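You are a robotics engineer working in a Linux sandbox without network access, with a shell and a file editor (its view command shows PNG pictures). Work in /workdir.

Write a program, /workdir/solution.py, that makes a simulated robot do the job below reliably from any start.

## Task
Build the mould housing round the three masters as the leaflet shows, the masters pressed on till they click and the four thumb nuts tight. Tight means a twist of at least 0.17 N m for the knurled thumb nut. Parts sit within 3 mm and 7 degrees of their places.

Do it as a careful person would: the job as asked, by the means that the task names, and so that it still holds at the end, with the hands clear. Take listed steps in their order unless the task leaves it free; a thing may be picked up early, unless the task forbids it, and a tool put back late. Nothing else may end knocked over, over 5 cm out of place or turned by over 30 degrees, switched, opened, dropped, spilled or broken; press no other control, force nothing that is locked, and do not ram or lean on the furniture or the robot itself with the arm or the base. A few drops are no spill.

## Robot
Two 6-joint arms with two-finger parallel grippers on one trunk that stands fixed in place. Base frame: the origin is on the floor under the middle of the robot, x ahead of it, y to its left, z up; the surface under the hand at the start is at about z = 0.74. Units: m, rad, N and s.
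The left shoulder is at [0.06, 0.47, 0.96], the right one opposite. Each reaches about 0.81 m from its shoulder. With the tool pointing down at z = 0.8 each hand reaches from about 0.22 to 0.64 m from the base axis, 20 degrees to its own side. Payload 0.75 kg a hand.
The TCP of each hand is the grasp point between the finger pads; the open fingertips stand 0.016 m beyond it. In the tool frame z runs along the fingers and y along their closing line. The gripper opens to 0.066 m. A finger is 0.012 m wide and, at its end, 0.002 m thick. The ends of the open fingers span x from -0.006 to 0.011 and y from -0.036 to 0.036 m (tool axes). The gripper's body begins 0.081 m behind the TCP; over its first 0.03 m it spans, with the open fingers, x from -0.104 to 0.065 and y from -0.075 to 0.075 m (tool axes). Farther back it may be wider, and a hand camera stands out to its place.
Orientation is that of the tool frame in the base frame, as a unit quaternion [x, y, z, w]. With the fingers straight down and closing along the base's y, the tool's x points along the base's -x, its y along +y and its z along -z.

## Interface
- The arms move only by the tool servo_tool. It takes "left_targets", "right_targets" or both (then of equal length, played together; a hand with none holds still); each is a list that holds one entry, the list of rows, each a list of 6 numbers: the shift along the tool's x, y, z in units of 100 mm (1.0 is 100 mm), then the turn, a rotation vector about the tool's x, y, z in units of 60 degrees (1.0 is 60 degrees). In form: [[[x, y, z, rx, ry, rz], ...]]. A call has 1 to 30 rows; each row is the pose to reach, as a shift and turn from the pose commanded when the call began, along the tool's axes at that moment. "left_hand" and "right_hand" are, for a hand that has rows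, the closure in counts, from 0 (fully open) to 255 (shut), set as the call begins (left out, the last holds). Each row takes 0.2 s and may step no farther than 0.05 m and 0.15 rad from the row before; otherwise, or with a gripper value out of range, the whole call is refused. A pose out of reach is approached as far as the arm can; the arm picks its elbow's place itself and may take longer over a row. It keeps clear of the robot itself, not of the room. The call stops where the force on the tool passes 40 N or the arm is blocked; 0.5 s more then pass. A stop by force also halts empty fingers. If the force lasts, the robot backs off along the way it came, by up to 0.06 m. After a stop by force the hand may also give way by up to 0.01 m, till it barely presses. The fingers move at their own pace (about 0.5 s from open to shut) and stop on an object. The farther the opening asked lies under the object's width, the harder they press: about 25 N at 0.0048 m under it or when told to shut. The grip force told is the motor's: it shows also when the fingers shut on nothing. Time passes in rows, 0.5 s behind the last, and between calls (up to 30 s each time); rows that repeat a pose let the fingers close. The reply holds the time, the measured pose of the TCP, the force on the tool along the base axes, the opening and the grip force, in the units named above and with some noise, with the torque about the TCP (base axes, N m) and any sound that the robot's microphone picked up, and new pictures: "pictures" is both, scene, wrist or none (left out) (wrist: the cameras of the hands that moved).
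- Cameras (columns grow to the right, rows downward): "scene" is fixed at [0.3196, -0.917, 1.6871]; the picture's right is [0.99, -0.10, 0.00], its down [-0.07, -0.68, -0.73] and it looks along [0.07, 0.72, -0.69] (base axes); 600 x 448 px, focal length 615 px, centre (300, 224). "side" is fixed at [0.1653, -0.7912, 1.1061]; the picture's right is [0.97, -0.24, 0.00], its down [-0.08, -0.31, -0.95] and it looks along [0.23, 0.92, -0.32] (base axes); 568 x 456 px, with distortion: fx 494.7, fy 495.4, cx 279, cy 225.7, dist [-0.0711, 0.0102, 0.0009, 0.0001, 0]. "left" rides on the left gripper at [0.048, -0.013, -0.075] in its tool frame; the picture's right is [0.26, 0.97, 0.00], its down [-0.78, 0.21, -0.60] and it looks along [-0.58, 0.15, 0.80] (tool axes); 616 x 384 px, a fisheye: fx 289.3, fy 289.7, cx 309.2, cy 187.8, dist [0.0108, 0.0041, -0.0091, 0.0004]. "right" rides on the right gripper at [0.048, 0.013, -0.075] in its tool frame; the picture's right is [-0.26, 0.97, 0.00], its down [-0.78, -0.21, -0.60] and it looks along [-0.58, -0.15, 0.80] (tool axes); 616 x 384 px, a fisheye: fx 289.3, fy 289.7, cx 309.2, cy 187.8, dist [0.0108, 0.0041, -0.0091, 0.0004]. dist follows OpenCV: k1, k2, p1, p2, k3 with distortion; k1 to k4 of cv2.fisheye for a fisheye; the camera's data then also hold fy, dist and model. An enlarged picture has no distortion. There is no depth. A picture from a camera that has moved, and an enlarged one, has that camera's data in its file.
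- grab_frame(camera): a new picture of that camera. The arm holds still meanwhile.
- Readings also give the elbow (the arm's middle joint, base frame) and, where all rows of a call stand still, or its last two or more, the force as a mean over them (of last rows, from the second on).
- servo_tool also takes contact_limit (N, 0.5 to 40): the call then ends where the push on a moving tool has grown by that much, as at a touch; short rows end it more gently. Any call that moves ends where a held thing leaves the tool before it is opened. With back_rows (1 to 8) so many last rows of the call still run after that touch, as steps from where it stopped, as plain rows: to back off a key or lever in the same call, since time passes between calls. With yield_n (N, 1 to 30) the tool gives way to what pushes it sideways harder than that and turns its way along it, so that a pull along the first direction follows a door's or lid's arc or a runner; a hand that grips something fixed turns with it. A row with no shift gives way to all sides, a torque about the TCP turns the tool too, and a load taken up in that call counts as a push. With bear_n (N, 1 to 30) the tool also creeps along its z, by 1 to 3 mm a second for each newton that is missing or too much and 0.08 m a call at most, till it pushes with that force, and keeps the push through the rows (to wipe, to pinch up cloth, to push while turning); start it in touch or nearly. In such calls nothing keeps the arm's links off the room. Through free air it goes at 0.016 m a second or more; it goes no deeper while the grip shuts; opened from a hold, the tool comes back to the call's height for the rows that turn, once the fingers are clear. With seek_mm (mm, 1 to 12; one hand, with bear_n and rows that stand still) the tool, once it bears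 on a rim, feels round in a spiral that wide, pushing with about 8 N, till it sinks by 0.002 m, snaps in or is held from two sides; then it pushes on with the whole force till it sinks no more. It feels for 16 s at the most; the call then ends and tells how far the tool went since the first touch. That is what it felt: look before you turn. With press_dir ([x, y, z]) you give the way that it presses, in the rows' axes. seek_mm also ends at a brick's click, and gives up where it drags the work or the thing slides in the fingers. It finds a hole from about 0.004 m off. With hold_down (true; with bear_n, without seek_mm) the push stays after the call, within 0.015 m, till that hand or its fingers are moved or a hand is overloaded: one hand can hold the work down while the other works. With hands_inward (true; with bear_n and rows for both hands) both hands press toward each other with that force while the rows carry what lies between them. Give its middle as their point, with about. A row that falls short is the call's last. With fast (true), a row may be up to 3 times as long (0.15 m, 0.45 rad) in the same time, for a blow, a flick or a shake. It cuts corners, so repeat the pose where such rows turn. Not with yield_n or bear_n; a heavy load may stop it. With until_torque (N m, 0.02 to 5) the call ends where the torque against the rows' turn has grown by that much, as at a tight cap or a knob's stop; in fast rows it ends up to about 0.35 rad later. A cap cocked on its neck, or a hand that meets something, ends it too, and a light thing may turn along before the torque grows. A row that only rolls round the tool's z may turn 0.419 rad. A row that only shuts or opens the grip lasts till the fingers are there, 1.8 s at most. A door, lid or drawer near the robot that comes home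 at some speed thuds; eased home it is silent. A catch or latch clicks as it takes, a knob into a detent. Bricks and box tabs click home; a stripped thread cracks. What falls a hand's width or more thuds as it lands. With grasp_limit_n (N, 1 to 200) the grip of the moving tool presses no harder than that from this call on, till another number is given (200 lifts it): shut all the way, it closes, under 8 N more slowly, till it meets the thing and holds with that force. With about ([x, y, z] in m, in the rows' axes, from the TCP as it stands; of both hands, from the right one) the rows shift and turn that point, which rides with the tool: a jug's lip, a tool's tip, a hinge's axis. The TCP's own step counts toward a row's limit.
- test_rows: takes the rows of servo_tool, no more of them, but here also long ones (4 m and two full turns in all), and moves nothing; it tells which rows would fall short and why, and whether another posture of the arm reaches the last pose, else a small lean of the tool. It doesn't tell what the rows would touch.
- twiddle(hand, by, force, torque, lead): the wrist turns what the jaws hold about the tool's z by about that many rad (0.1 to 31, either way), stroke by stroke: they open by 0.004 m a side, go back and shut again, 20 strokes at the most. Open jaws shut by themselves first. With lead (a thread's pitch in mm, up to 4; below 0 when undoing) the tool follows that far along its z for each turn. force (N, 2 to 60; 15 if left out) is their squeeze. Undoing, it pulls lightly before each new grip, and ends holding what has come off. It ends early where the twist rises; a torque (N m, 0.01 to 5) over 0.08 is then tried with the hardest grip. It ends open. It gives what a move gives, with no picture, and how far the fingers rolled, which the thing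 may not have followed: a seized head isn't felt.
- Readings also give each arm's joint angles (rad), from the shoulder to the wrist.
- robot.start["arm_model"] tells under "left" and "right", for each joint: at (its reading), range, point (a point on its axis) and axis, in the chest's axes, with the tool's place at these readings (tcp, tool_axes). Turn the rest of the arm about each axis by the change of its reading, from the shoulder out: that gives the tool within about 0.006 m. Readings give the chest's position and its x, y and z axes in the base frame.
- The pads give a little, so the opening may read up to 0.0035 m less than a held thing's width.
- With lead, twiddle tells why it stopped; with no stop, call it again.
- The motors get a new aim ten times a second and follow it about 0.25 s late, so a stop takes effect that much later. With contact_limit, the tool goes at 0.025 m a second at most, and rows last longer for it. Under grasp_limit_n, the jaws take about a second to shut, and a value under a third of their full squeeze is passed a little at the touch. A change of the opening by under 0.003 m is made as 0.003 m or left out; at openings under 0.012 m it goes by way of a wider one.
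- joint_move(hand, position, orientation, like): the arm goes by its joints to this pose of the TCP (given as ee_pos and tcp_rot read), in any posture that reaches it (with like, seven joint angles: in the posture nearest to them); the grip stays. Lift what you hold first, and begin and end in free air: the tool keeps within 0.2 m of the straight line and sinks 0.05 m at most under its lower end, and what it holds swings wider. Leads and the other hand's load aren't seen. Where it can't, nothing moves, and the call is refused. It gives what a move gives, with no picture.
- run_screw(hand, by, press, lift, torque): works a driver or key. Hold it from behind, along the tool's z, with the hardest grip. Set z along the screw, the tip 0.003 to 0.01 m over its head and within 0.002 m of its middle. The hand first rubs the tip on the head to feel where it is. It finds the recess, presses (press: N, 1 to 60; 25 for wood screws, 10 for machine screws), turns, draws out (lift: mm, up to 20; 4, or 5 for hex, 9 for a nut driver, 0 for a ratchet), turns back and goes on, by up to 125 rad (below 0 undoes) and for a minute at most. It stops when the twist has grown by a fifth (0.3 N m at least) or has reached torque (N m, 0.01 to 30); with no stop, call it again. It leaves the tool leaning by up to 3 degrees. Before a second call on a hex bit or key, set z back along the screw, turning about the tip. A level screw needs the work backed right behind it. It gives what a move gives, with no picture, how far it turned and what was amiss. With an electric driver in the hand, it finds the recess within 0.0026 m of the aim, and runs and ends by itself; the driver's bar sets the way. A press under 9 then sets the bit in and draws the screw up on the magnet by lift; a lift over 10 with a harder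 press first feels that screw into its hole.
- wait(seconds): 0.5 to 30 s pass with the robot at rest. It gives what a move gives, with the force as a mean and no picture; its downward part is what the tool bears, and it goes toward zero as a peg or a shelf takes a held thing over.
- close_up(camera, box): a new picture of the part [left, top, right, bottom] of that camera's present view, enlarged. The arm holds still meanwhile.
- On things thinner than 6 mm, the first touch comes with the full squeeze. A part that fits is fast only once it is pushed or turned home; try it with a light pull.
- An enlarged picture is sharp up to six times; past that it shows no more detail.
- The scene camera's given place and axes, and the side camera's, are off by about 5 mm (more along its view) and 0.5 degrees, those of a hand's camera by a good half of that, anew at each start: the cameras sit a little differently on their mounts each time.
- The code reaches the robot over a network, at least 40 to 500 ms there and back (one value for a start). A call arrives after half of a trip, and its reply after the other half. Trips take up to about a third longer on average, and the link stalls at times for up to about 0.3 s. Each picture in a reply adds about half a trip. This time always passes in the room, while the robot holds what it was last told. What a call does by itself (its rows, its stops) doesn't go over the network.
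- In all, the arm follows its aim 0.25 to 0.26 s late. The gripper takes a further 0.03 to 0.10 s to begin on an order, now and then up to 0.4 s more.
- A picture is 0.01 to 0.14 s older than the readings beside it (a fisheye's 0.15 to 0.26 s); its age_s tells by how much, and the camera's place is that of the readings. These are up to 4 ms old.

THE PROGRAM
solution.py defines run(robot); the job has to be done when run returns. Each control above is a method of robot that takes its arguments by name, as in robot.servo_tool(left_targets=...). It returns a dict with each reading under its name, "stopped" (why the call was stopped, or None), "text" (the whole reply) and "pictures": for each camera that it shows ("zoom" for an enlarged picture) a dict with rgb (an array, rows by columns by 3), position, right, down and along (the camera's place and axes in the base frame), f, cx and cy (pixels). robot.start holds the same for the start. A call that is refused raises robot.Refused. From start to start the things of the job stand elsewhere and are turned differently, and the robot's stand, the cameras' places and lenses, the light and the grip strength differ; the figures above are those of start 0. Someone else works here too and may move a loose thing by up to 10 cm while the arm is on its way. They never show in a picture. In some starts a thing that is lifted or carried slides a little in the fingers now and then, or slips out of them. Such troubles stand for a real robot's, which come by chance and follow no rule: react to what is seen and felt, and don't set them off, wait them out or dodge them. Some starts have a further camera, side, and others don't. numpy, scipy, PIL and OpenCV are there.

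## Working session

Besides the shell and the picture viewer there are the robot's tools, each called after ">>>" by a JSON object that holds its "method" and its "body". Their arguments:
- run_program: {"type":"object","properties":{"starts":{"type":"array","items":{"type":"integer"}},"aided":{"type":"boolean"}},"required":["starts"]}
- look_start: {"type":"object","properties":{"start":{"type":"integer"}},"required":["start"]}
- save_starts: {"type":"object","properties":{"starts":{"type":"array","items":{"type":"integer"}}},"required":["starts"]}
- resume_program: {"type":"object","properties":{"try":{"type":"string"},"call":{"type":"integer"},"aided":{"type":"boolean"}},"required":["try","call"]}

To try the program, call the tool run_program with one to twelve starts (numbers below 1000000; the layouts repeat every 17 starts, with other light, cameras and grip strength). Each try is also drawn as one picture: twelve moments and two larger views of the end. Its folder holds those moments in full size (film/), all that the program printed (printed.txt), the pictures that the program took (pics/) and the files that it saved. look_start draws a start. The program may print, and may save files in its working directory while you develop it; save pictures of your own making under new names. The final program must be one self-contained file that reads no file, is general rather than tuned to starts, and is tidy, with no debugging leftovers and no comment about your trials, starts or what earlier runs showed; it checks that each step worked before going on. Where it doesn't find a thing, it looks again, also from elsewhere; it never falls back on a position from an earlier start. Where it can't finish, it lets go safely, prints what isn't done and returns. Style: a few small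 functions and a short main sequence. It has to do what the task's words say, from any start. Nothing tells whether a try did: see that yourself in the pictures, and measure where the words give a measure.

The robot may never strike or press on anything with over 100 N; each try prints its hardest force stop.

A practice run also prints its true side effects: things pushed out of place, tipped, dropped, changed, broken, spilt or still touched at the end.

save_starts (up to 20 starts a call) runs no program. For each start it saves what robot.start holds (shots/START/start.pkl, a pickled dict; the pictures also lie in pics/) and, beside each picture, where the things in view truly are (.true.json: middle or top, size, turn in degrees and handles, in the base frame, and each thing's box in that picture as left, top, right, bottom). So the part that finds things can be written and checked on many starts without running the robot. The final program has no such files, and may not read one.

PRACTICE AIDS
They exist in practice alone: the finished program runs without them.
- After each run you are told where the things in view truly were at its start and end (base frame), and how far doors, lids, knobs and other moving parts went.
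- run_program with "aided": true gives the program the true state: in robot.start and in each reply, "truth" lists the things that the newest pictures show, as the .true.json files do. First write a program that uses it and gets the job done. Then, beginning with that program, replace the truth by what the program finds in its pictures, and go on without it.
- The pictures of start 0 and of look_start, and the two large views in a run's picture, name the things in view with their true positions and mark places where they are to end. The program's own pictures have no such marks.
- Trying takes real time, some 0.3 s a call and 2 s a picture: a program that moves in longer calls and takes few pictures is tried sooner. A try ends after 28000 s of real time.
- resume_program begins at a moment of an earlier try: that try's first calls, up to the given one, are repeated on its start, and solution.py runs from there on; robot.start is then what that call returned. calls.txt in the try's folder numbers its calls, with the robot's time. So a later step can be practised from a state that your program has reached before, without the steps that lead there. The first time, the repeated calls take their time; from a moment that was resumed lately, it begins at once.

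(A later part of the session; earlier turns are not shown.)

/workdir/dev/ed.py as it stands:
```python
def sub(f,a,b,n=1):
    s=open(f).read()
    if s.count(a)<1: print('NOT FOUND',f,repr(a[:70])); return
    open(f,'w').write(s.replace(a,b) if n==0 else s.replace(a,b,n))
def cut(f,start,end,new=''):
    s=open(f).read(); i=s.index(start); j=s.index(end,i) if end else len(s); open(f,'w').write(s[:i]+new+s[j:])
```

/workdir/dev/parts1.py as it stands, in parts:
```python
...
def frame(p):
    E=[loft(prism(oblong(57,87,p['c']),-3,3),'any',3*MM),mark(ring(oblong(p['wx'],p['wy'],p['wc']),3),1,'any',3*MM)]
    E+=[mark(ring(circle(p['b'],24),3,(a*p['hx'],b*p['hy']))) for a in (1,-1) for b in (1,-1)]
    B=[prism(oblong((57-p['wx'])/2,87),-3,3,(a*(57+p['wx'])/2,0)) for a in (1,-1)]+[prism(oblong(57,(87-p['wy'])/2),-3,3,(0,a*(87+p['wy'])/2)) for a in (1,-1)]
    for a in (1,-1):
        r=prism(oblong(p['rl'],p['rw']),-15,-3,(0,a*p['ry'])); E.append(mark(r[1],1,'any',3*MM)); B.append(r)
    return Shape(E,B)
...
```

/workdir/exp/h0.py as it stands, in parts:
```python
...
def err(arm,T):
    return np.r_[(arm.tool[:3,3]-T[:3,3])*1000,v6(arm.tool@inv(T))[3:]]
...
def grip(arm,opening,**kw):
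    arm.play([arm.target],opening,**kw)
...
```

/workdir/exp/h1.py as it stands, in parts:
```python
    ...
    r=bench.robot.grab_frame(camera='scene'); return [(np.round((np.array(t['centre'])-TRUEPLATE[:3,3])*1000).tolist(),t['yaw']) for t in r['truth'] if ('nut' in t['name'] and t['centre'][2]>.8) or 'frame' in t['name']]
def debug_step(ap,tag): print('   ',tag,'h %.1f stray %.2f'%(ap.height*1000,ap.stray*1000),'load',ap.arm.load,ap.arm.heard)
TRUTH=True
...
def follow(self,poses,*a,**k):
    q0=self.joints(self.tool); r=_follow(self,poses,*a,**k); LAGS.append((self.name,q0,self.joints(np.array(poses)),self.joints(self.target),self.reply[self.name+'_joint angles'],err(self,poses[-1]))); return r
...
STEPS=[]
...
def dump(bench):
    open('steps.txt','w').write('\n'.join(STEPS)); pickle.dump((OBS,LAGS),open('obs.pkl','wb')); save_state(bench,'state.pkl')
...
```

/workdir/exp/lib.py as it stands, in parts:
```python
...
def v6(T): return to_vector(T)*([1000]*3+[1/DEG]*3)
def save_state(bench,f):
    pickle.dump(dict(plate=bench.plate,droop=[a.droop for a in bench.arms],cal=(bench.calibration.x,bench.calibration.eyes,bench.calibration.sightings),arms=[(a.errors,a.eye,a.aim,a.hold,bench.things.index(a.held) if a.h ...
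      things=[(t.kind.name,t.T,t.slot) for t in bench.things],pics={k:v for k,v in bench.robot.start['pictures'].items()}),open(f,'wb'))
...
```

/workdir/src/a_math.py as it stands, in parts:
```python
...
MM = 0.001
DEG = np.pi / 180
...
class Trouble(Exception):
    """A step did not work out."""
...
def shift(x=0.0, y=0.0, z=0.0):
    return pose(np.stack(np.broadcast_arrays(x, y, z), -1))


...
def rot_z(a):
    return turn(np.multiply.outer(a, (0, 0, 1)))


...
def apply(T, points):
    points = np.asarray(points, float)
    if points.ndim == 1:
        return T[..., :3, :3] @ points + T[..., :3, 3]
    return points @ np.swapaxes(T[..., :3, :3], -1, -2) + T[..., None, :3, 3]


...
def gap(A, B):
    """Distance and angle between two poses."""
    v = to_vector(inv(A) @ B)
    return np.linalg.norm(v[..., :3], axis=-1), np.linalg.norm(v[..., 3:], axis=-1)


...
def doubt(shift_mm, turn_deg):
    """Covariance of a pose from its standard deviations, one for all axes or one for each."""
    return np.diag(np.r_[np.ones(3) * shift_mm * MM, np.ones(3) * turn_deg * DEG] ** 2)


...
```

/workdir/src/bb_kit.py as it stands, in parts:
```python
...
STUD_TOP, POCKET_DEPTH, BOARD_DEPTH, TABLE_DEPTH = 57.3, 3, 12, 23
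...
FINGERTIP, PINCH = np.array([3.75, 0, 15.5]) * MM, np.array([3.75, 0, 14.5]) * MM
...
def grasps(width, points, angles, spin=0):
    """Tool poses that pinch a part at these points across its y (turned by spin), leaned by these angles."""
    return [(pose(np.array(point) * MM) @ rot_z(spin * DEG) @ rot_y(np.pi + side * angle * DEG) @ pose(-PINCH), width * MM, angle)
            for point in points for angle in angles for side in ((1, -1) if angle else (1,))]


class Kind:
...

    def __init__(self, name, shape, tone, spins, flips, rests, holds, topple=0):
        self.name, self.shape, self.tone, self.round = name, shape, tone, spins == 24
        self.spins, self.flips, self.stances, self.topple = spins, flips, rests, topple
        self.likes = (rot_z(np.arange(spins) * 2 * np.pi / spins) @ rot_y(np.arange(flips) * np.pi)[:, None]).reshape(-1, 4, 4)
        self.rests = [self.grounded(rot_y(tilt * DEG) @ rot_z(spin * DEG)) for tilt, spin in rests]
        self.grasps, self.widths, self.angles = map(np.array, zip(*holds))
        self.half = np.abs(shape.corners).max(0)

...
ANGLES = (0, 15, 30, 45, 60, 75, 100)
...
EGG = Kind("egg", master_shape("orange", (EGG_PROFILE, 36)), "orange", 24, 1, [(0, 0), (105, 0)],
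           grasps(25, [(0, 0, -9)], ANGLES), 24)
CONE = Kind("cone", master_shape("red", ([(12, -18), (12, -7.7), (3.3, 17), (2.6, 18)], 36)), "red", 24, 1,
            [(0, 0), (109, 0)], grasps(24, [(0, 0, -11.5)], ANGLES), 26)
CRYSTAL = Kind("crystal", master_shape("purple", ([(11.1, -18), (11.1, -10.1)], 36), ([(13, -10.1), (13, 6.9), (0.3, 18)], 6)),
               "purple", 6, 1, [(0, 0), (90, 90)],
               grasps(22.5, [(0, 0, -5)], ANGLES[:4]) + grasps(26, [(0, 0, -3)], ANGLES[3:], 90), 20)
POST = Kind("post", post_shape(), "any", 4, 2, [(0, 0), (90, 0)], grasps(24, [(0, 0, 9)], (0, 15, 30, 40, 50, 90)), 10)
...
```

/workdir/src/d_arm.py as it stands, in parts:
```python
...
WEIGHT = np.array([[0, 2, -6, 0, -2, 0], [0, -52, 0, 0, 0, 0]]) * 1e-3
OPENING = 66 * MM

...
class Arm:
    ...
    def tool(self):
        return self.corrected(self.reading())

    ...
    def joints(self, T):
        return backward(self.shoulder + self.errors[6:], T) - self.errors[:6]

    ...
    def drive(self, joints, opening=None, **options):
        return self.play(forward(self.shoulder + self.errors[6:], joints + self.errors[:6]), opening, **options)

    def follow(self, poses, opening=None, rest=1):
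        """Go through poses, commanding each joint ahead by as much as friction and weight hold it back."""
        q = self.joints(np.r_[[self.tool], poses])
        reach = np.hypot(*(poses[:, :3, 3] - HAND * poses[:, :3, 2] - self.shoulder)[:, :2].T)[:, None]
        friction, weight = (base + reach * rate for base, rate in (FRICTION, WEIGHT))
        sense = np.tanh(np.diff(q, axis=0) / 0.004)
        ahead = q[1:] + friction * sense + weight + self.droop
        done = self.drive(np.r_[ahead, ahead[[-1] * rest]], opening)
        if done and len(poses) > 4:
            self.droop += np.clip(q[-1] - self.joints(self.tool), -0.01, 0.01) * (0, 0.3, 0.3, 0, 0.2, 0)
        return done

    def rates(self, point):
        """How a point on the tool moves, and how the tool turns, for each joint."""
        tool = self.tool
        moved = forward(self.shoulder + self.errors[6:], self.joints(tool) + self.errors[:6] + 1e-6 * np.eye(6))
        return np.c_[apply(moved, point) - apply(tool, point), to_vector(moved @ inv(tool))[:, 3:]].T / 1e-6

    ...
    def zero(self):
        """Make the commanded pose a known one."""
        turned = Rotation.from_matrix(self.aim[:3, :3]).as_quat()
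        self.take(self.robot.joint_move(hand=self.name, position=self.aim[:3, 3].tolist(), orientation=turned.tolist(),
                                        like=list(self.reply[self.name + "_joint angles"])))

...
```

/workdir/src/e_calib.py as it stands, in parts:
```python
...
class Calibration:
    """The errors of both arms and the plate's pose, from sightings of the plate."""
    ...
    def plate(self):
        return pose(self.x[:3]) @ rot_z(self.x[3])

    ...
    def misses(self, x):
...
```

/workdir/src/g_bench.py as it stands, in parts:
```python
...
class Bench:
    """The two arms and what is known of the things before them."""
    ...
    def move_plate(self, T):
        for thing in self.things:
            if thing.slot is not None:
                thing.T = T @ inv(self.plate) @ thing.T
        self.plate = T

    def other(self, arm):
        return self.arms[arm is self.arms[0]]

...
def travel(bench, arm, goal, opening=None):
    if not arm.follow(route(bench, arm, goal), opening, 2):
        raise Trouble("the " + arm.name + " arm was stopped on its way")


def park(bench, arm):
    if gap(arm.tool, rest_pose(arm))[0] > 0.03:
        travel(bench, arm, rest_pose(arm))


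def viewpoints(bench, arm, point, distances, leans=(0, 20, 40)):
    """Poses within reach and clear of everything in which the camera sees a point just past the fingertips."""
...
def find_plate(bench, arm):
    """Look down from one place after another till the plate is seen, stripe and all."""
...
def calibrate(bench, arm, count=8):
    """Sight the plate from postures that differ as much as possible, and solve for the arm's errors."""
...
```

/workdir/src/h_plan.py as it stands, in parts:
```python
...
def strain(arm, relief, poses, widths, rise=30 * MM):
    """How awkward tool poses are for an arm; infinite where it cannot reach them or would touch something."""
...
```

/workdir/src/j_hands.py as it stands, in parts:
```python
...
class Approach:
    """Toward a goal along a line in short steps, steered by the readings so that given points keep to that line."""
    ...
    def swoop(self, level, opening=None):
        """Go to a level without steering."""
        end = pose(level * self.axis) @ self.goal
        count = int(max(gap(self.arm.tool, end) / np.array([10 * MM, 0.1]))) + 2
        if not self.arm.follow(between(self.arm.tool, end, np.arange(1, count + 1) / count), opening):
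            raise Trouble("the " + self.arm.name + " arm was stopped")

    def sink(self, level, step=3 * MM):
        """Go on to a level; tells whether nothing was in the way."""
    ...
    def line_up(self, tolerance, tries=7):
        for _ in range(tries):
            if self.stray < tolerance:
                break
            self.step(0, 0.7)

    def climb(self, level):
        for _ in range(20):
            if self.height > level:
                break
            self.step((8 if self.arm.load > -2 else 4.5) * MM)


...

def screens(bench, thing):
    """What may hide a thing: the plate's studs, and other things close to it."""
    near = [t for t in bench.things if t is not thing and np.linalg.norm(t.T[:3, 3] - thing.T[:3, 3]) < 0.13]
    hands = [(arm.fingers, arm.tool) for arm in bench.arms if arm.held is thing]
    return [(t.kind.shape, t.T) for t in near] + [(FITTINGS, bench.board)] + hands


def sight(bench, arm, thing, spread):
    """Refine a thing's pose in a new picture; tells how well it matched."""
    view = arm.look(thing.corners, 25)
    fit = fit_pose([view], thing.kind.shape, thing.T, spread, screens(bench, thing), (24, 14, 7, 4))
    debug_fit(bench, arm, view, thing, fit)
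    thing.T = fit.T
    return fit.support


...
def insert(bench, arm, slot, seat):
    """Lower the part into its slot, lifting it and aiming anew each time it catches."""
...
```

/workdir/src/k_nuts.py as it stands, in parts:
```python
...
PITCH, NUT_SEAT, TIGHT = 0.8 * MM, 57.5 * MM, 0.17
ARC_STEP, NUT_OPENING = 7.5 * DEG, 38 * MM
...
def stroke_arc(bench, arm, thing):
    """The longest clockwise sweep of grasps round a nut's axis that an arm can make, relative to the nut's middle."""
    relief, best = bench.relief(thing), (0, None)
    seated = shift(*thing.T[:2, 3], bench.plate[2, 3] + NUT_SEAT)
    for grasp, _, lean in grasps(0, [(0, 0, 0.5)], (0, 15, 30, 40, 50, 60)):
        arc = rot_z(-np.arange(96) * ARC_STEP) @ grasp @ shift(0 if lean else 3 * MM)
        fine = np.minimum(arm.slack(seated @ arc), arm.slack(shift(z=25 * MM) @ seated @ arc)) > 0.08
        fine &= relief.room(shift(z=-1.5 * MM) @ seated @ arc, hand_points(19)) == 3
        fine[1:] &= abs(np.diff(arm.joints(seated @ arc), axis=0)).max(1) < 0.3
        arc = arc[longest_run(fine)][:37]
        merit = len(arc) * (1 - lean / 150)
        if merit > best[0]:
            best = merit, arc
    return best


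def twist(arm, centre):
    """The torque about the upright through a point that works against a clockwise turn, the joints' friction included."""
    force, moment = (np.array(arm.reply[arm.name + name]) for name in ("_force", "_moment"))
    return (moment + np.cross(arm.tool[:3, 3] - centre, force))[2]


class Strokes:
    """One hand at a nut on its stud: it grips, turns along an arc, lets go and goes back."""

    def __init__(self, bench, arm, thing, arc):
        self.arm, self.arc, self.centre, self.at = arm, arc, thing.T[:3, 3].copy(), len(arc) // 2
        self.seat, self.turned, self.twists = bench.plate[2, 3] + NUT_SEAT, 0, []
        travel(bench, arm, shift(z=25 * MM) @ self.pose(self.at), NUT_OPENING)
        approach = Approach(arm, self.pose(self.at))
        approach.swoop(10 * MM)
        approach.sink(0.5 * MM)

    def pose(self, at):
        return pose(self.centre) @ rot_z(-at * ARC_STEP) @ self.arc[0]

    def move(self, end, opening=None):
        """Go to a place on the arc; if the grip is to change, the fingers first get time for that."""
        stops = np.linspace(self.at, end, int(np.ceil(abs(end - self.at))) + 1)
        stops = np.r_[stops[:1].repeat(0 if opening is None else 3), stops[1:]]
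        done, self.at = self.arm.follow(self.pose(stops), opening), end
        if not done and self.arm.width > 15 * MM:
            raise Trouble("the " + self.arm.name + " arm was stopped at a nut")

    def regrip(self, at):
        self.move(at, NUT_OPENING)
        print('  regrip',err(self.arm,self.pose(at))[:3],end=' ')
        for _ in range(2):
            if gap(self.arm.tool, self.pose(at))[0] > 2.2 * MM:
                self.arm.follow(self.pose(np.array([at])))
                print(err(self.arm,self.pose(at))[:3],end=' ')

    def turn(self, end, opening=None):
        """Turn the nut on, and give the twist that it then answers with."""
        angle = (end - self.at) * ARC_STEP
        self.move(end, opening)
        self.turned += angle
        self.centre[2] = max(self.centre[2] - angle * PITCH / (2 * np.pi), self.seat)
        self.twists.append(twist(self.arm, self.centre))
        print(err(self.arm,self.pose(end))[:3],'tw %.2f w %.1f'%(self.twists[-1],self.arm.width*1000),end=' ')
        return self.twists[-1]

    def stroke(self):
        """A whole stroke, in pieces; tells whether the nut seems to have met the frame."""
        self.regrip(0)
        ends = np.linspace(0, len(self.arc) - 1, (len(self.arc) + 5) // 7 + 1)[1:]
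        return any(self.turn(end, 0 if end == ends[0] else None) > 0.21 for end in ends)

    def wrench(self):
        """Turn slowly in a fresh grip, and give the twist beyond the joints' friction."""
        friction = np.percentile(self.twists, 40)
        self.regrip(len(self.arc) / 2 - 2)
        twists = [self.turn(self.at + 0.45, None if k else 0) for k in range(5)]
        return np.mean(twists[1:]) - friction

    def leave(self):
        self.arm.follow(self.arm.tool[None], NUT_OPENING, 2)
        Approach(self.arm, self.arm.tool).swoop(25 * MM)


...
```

```bash
cd /workdir; cat runs/023_start5/printed.txt | cut -c1-330 | sed 's/  */ /g'
```

```text
16
 regrip [ 0.72 -0.17 0.98] [ 0.53 -0.18 1.09] tw 0.14 w 22.2 [ 0.87 -0.34 1.16] tw 0.13 w 22.2 [ 1.13 -0.58 1.6 ] tw 0.13 w 22.2 turned 112 
 regrip [ 0.21 -0.77 0.64] [ 0.2 -0.67 1.02] tw 0.09 w 23.8 [ 0.37 -0.54 1.21] tw 0.05 w 23.8 [ 0.54 -0.21 1.22] tw 0.10 w 23.8 turned 225 
 regrip [ 0.51 -0.08 -2.22] [2.3 1.53 8.73] [2.95 0.1 2.75] [1.12 0.02 0.85] tw 0.14 w 22.2 [ 1.56 -0.14 0.85] tw 0.14 w 22.2 [ 1.83 -0.5 0.97] tw 0.12 w 22.2 turned 338 [([-4.0, -3.0, 48.0], -92.0), ([39.0, -80.0, 61.0], 54.0), ([-51.0, -77.0, 57.0], -56.0)]
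 regrip [-0.57 -0.28 -0.64] [ 0.3 -0.68 -0.18] tw 0.11 w 23.8 [ 0.36 -0.64 -0.2 ] tw 0.08 w 23.8 [ 0.62 -1. -0.35] tw 0.11 w 23.8 turned 450 
 regrip [-0.38 0.02 -1.1 ] [ 0.81 0.02 -0.64] tw 0.15 w 22.2 [ 1.05 -0.74 -0.65] tw 0.07 w 22.2 [ 1.31 -1.19 -0.49] tw 0.08 w 22.2 turned 562 
 regrip [ 0.22 -0.38 0.15] [ 0.81 -0.17 0.3 ] tw 0.10 w 23.8 [ 1.26 -0.65 0.4 ] tw 0.11 w 23.8 [ 1.41 -1.51 0.53] tw 0.10 w 23.8 turned 675 [([-4.0, -4.0, 48.0], -92.0), ([38.0, -80.0, 60.0], 75.0), ([-52.0, -78.0, 57.0], -56.0)]
 regrip [-1.12 -1.27 -1.39] [-0.22 -1.37 -1.11] tw 0.13 w 22.2 [ 0.04 -1.45 -1.11] tw 0.11 w 22.2 [ 0.31 -1.5 -1.28] tw 0.13 w 22.2 turned 788 
 regrip [ 0.12 0.52 -1.07] [ 0.9 0.13 -0.79] tw 0.11 w 23.8 [ 1.54 -0.95 -0.71] tw 0.09 w 23.8 [ 2.09 -2.01 -0.75] tw 0.10 w 23.8 turned 900 
 regrip [-1.17 0.23 0.21] [ 0.4 -0.28 0.08] tw 0.13 w 22.2 [ 1.24 -1.14 0.15] tw 0.11 w 22.2 [ 1.29 -2.31 0.3 ] tw 0.07 w 22.2 turned 1012 [([-5.0, -4.0, 48.0], -93.0), ([38.0, -81.0, 60.0], 97.0), ([-52.0, -78.0, 57.0], -56.0)]
 regrip [-0.08 -0.48 0.05] [ 0.29 -0.67 0.21] tw 0.14 w 23.8 [ 0.94 -1.35 0.18] tw 0.07 w 23.8 [ 1.5 -1.9 -0.02] tw 0.12 w 23.8 turned 1125 
 regrip [-0.81 -0.77 0.3 ] [ 0.49 -0.67 0.66] tw 0.15 w 22.2 [ 1.24 -1.35 0.65] tw 0.12 w 22.2 [ 1.4 -2.31 0.71] tw 0.08 w 22.2 turned 1238 
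 regrip [ 0.45 1.01 -1.45] [ 1.92 0.81 -1.27] tw 0.15 w 23.8 [ 2.53 -1.26 -0.92] tw 0.09 w 23.8 [ 2.67 -2.81 -1.03] tw 0.08 w 23.8 turned 1350 [([-4.0, -5.0, 48.0], -93.0), ([38.0, -82.0, 59.0], 119.0), ([-52.0, -79.0, 57.0], -56.0)]
 regrip [ 0.61 -0.48 1.78] [ 1.4 -0.37 2.14] tw 0.12 w 22.0 [ 2.24 -1.55 2.14] tw 0.04 w 22.0 [ 2.69 -2.7 2.21] tw 0.06 w 22.0 turned 1462 
 regrip [-0.62 -1.28 -0.84] [ 0.67 -1.48 -0.66] tw 0.12 w 23.8 [ 1.21 -2.05 -0.6 ] tw 0.12 w 23.8 [ 1.29 -2.93 -0.75] tw 0.09 w 23.8 turned 1575 
 regrip [ 0.13 0.61 -1.5 ] [ 1.59 -0.08 -1.26] tw 0.11 w 22.0 [ 2.12 -1.96 -1.14] tw 0.08 w 22.0 [ 2.07 -3.73 -0.89] tw 0.09 w 22.0 turned 1688 [([-5.0, -5.0, 48.0], -93.0), ([38.0, -82.0, 58.0], 143.0), ([-52.0, -79.0, 57.0], -56.0)]
 regrip [-0.39 -0.39 -0.04] [ 1.29 -0.38 0.33] tw 0.09 w 23.8 [ 2.53 -1.96 0.5 ] tw 0.08 w 23.8 [ 2.67 -3.63 0.65] tw 0.07 w 23.8 turned 1800 
 regrip [-0.91 -0.47 -1.88] [ 0.77 -0.68 -1.74] tw 0.14 w 22.0 [ 1.71 -2.16 -1.62] tw 0.07 w 22.0 [ 2.45 -3.72 -1.77] tw 0.07 w 22.0 turned 1912 
 regrip [-0.08 0.42 1.13] [ 1.6 -0.39 1.22] tw 0.12 w 23.8 [ 2.92 -1.96 1.28] tw 0.20 w 23.8 [ 2.38 -3.53 1.27] tw 0.32 w 22.0 turned 2025 [([-4.0, -5.0, 48.0], -93.0), ([38.0, -83.0, 57.0], -170.0), ([-52.0, -80.0, 57.0], -56.0)]
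 regrip [-0.53 -0.47 -4.29] [ 0.09 -0.77 -0.4 ] [ 0.83 -1.52 -0.3 ] tw 0.21 w 23.8 [ 0.8 -1.58 -0.28] tw 0.20 w 23.5 [ 1.14 -1.51 -0.2 ] tw 0.10 w 23.5 [ 1.28 -1.55 -0.08] tw 0.08 w 23.0 [ 1.13 -1.89 -0.15] tw -0.02 w 22.5 WRENCH -0.012 [([-4.0, -5.0, 48.0], -93.0), ([38.0, -82.0, 57.0], -171.0), ([-52.0, -80.0, 57.0], -56.0)]
 regrip [-0.97 0.82 -0.09] [ 0.78 -0.27 0.07] tw 0.52 w 22.5 turned 2079 [([-5.0, -6.0, 48.0], -93.0), ([37.0, -83.0, 57.0], 178.0), ([-52.0, -80.0, 57.0], -56.0)]
 regrip [-1.19 -0.48 -1.47] [-0.27 -1.82 -1.68] tw 0.24 w 23.5 [-0.13 -1.96 -1.58] tw 0.33 w 23.8 [-0.47 -2.21 -1.55] tw 0.31 w 23.8 [-0.43 -2.35 -1.44] tw 0.22 w 23.8 [-0.28 -2.29 -1.31] tw 0.15 w 23.8 WRENCH 0.152 [([-5.0, -5.0, 48.0], -93.0), ([37.0, -83.0, 57.0], 177.0), ([-53.0, -79.0, 57.0], -57.0)]
 regrip [-1.91 -0.17 -1.27] [0.23 1.23 2.37] [-1.84 -0.77 -4.37] [-0.1 -0.19 -1.5 ] tw 0.49 w 22.2 turned 2134 [([-5.0, -6.0, 48.0], -93.0), ([36.0, -83.0, 57.0], 176.0), ([-53.0, -79.0, 57.0], -57.0)]
 regrip [ 0.48 -1.28 -2.1 ] [ 0.17 -1.58 -2. ] [ 0.18 -1.38 -1.6 ] [ 0.33 -1.12 -1.4 ] tw 0.38 w 23.5 [ 0.17 -1.56 -1.29] tw 0.34 w 23.8 [-0.67 -2.31 -1.23] tw 0.37 w 23.8 [-0.13 -2.15 -1.14] tw 0.28 w 23.8 [-0.17 -2.19 -1.22] tw 0.19 w 23.8 WRENCH 0.190 [([-6.0, -6.0, 48.0], -93.0), ([35.0, -84.0, 57.0], 175.0), ([-55.0, -79.
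 regrip [-1.6 -0.46 0.62] [-0.34 -0.32 0.8 ] tw 0.37 w 23.0 [ 0.1 -0.15 0.89] tw 0.40 w 23.2 [1.16 0.1 0.89] tw 0.36 w 23.5 [ 1.41 -0.24 1.01] tw 0.31 w 23.5 [ 1.95 -0.59 1.12] tw 0.06 w 23.0 WRENCH 0.176 [([-7.0, -6.0, 48.0], -94.0), ([34.0, -84.0, 57.0], 173.0), ([-56.0, -79.0, 57.0], -57.0)]
1 nut fit [ 38.46 -80.76 62.47 -0.01 1.11 44.11] sup 0.08 88 change [-0.55 -1.36 0.56 0.33 0.14 -0. ]
 truth [ 34. -84. 57. 173. 0.]
```

```bash
cd /workdir
python3 - <<'EOF'
import sys; sys.path.insert(0,'dev')
from ed import *
sub('src/d_arm.py','def follow(self, poses, opening=None, rest=1):','def follow(self, poses, opening=None, rest=1, free=True):')
sub('src/d_arm.py','if done and len(poses) > 4:','if done and free and len(poses) > 4:')
sub('src/d_arm.py','OPENING = 66 * MM','STIFFNESS = np.array([43, 265, 227, 10.4, 37, 10.4])\nOPENING = 66 * MM')
sub('src/k_nuts.py','''        fine &= relief''','''        fine &= arm.joints(seated @ arc)[:, 2] > 0.55
        fine &= relief''')
sub('src/k_nuts.py','''    return best
''','''    return best + (arm,)
''')
cut('src/k_nuts.py','class Strokes',None,'''class Strokes:
    """One hand at a nut on its stud: it grips, turns along an arc, lets go and goes back."""

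    def __init__(self, bench, arm, thing, arc):
        self.bench, self.arm, self.thing, self.arc, self.at = bench, arm, thing, arc, len(arc) // 2
        self.turned, self.twists = 0, []
        travel(bench, arm, shift(z=25 * MM) @ self.pose(self.at), NUT_OPENING)
        self.look()
        approach = Approach(arm, self.pose(self.at))
        approach.swoop(10 * MM)
        approach.sink(0.5 * MM)

    @property
    def height(self):
        return self.thing.T[2, 3] - self.bench.plate[2, 3]

    def pose(self, at):
        return pose(self.thing.T[:3, 3]) @ rot_z(-at * ARC_STEP) @ self.arc[0]

    def look(self):
        before = self.thing.T
        if not sight(self.bench, self.arm, self.thing, doubt((2.5, 2.5, 0.7), (0.3, 0.3, 0.01))):
            raise Trouble("the nut is not seen on its stud")
        moved, self.thing.T = self.thing.T, before
        self.bench.move_plate(shift(*(moved - before)[:2, 3]) @ self.bench.plate)
        self.thing.T = moved

    def move(self, end, opening=None):
        """Go to a place on the arc; if the grip is to change, the fingers first get time for that."""
        stops = np.linspace(self.at, end, int(np.ceil(abs(end - self.at))) + 1)
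        stops = np.r_[stops[:1].repeat(0 if opening is None else 3), stops[1:]]
        done, self.at = self.arm.follow(self.pose(stops), opening, free=bool(opening)), end
        if not done and self.arm.width > 15 * MM:
            raise Trouble("the " + self.arm.name + " arm was stopped at a nut")

    def regrip(self, at, look=False):
        self.move(at, NUT_OPENING)
        if look:
            self.look()
        approach = Approach(self.arm, self.pose(at))
        debug_step(approach, "regrip")
        if approach.height < -3 * MM:
            approach.climb(-2.5 * MM)
        if approach.height > 2.5 * MM:
            approach.sink(1 * MM)
        approach.line_up((1.2 if look else 2.5) * MM, 2)

    def turn(self, end, opening=None):
        """Turn the nut on, and give the twist that it then answers with."""
        angle = (end - self.at) * ARC_STEP
        self.move(end, opening)
        self.turned += angle
        self.thing.T = shift(z=-np.clip(self.height - NUT_SEAT, 0, angle * PITCH / (2 * np.pi))) @ self.thing.T
        self.twists.append(twist(self.arm, self.thing.T[:3, 3]))
        debug_turn(self)
        return self.twists[-1]

    def stroke(self, look):
        """A whole stroke, in pieces; tells whether the nut seems to have met the frame."""
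        self.regrip(0, look)
        piece = 4 if self.turned > 5 * 2 * np.pi - len(self.arc) * ARC_STEP else 12
        ends = np.linspace(0, len(self.arc) - 1, (len(self.arc) - 2) // piece + 2)[1:]
        return any(self.turn(end, 0 if end == ends[0] else None) > 0.21 for end in ends)

    def wrench(self):
        """Turn slowly in a fresh grip, and give the twist beyond the joints' friction."""
        friction = np.percentile(self.twists, 30)
        self.regrip(len(self.arc) / 2 - 1.5, True)
        twists = [self.turn(self.at + 0.55, None if k else 0) for k in range(4)]
        return np.mean(sorted(twists)[1:]) - friction

    def leave(self):
        self.arm.follow(self.arm.tool[None], NUT_OPENING, 2)
        Approach(self.arm, self.arm.tool).swoop(25 * MM)


def screw_down(bench, thing):
    """Run a nut down and tighten it till it twice answers with more than the twist asked for."""
    merit, arc, arm = max((stroke_arc(bench, arm, thing) for arm in bench.arms), key=lambda option: option[0])
    if merit < 2:
        raise Trouble("no hand can turn the nut")
    park(bench, bench.other(arm))
    strokes, met, firm, net = Strokes(bench, arm, thing, arc), False, 0, 0
    for count in range(1, 120):
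        if met:
            net = strokes.wrench()
            debug_wrench(strokes, net)
            met, firm = net > 0.06 or firm > 0, firm + (net > TIGHT + 0.03)
        else:
            met = strokes.stroke(count % 6 == 0)
        if firm == 2 or strokes.turned > 8.5 * 2 * np.pi:
            break
    strokes.leave()
    strokes.look()
    if firm < 2 or strokes.height > NUT_SEAT + 1.5 * MM:
        raise Trouble("the nut does not get tight")
    return net
''')
open('src/j_hands.py','a').write('''

def press_home(bench, thing):
    """Press a master on with both fingertips on its shoulders, harder and harder till it clicks."""
    kind, relief = thing.kind, bench.relief(thing)
    holds = np.array([T @ shift(np.sign(T[2, 0].round(3)) * 4 * MM) for T, _, _ in grasps(0, [(0, 0, kind.shoulder[1])], ANGLES[:4])])
    holds = (kind.likes[:, None] @ holds).reshape(-1, 4, 4)
    costs = [strain(arm, relief, thing.T @ holds, 2 * kind.shoulder[0] * MM) + 4 * (1 + holds[:, 2, 2]) for arm in bench.arms]
    costs += np.array([0.15 * gap(arm.tool, thing.T @ holds)[1] + 3 * gap(arm.tool, thing.T)[0] for arm in bench.arms])
    side, number = np.unravel_index(costs.argmin(), costs.shape)
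    arm = bench.arms[side]
    park(bench, bench.other(arm))
    travel(bench, arm, shift(z=32 * MM) @ thing.T @ holds[number], 2 * kind.shoulder[0] * MM)
    sight(bench, arm, thing, doubt((1.5, 1.5, 0.1), (0.3, 0.3, 0.01 if kind.round else 2)))
    approach, arm.heard = Approach(arm, thing.T @ holds[number]), ""
    approach.swoop(16 * MM)
    approach.sink(3 * MM)
    approach.line_up(1 * MM, 3)
    approach.sink(-2 * MM, 2 * MM)
    aim, give = arm.joints(arm.target), -arm.rates(FINGERTIP)[2] / STIFFNESS
    for force in range(4, 37, 4):
        if "snap" in arm.heard or approach.stray > 5 * MM or arm.load > 32 or not arm.drive(aim + np.outer([force - 2, force], give)):
            break
        debug_step(approach, "press %d" % force)
    arm.follow(arm.tool[None], rest=2)
    arm.grip(arm.width + 12 * MM)
    approach.swoop(35 * MM)
    return "snap" in arm.heard
''')
sub('src/bb_kit.py','rests, holds, topple=0):','rests, holds, topple=0, shoulder=None):')
sub('src/bb_kit.py','self.spins, self.flips, self.stances, self.topple = spins, flips, rests, topple','self.spins, self.flips, self.stances, self.topple, self.shoulder = spins, flips, rests, topple, shoulder')
sub('src/bb_kit.py','ANGLES), 24)','ANGLES), 24, (9.8, 11))')
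sub('src/bb_kit.py','ANGLES), 26)','ANGLES), 26, (7.5, 6))')
sub('src/bb_kit.py','ANGLES[3:], 90), 20)','ANGLES[3:], 90), 20, (7.1, 12))')
sub('src/j_hands.py','''    thing.T = fit.T
    return fit.support
''','''    if fit.support > GOOD_MATCH:
        thing.T = fit.T
    return fit.support > GOOD_MATCH
''')
sub('src/j_hands.py','def screens(','GOOD_MATCH = 0.35\n\n\ndef screens(')
open('exp/h1.py','a').write('''
def debug_turn(s): STEPS.append('   turn %.0f %s tw %.2f w %.1f'%(s.turned/DEG,err(s.arm,s.pose(s.at))[:3],s.twists[-1],s.arm.width*1000))
def debug_wrench(s,net): print('WRENCH %.3f'%net,np.round(s.twists[-4:],2),'turned %.0f'%(s.turned/DEG),s.arm.heard)
''')
sub('exp/h1.py',"def debug_step(ap,tag): print('   ',tag,'h %.1f stray %.2f'%(ap.height*1000,ap.stray*1000),'load',ap.arm.load,ap.arm.heard)","def debug_step(ap,tag): (STEPS.append if tag=='regrip' else print)('    %s h %.1f stray %.2f load %.1f w %.1f %s'%(tag,ap.height*1000,ap.stray*1000,ap.arm.load,ap.arm.width*1000,ap.arm.heard))")
open('src/g_bench.py','a').write('''

def overview(bench, arm, x, y, distance=0.3):
    """A wide picture round a place of the board, as much from above as the arm can."""
    poses = viewpoints(bench, arm, apply(bench.board, (x * MM, y * MM, -BOARD_DEPTH * MM)), (distance,), (0, 12, 24, 36))
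    if not len(poses):
        return []
    cameras = poses @ arm.eye
    cost = 3 * cameras[:, 2, 2] + abs(cameras[:, 0, 0]) + 0.2 * abs(arm.joints(poses) - arm.joints(arm.tool)).max(1)
    travel(bench, arm, poses[cost.argmin()], OPENING)
    return [arm.look()]
''')
EOF
cat > exp/e13.py <<'EOF'
def run(robot):
    bench=Bench(robot); L,R=bench.arms; t0=time.time()
    park(bench,R); R.zero()
    bench.calibration=Calibration(bench.arms,find_plate(bench,L)); bench.board=bench.plate=bench.calibration.plate
    calibrate(bench,L); park(bench,L); L.zero(); calibrate(bench,R)
    V=[]
    for arm in (R,L):
        for x,y in [(-130,70),(-130,290),(0,330),(130,300),(130,100),(0,100)]:
            V+=overview(bench,arm,x,y*arm.side)
        park(bench,arm)
    C=bench.calibration; print('plate',v6(bench.plate),'res %.2f'%np.std(C.misses(C.x)[31:]),len(V),[len(s) for s in C.sightings],'cpu %.0f'%time.process_time())
    r=robot.grab_frame(camera='scene')
    pickle.dump(dict(views=[{k:v for k,v in vars(w).items() if k!='screens'}|dict(tool=w.screens[0][1]) for w in V],truth=robot.start['truth']+r['truth'],scene=r['pictures']['scene'],board=bench.board),open('survey.pkl','wb'))
    save_state(bench,'state.pkl')
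EOF
./mk.sh exp/h0.py exp/h1.py exp/e13.py
```

```text
built
```

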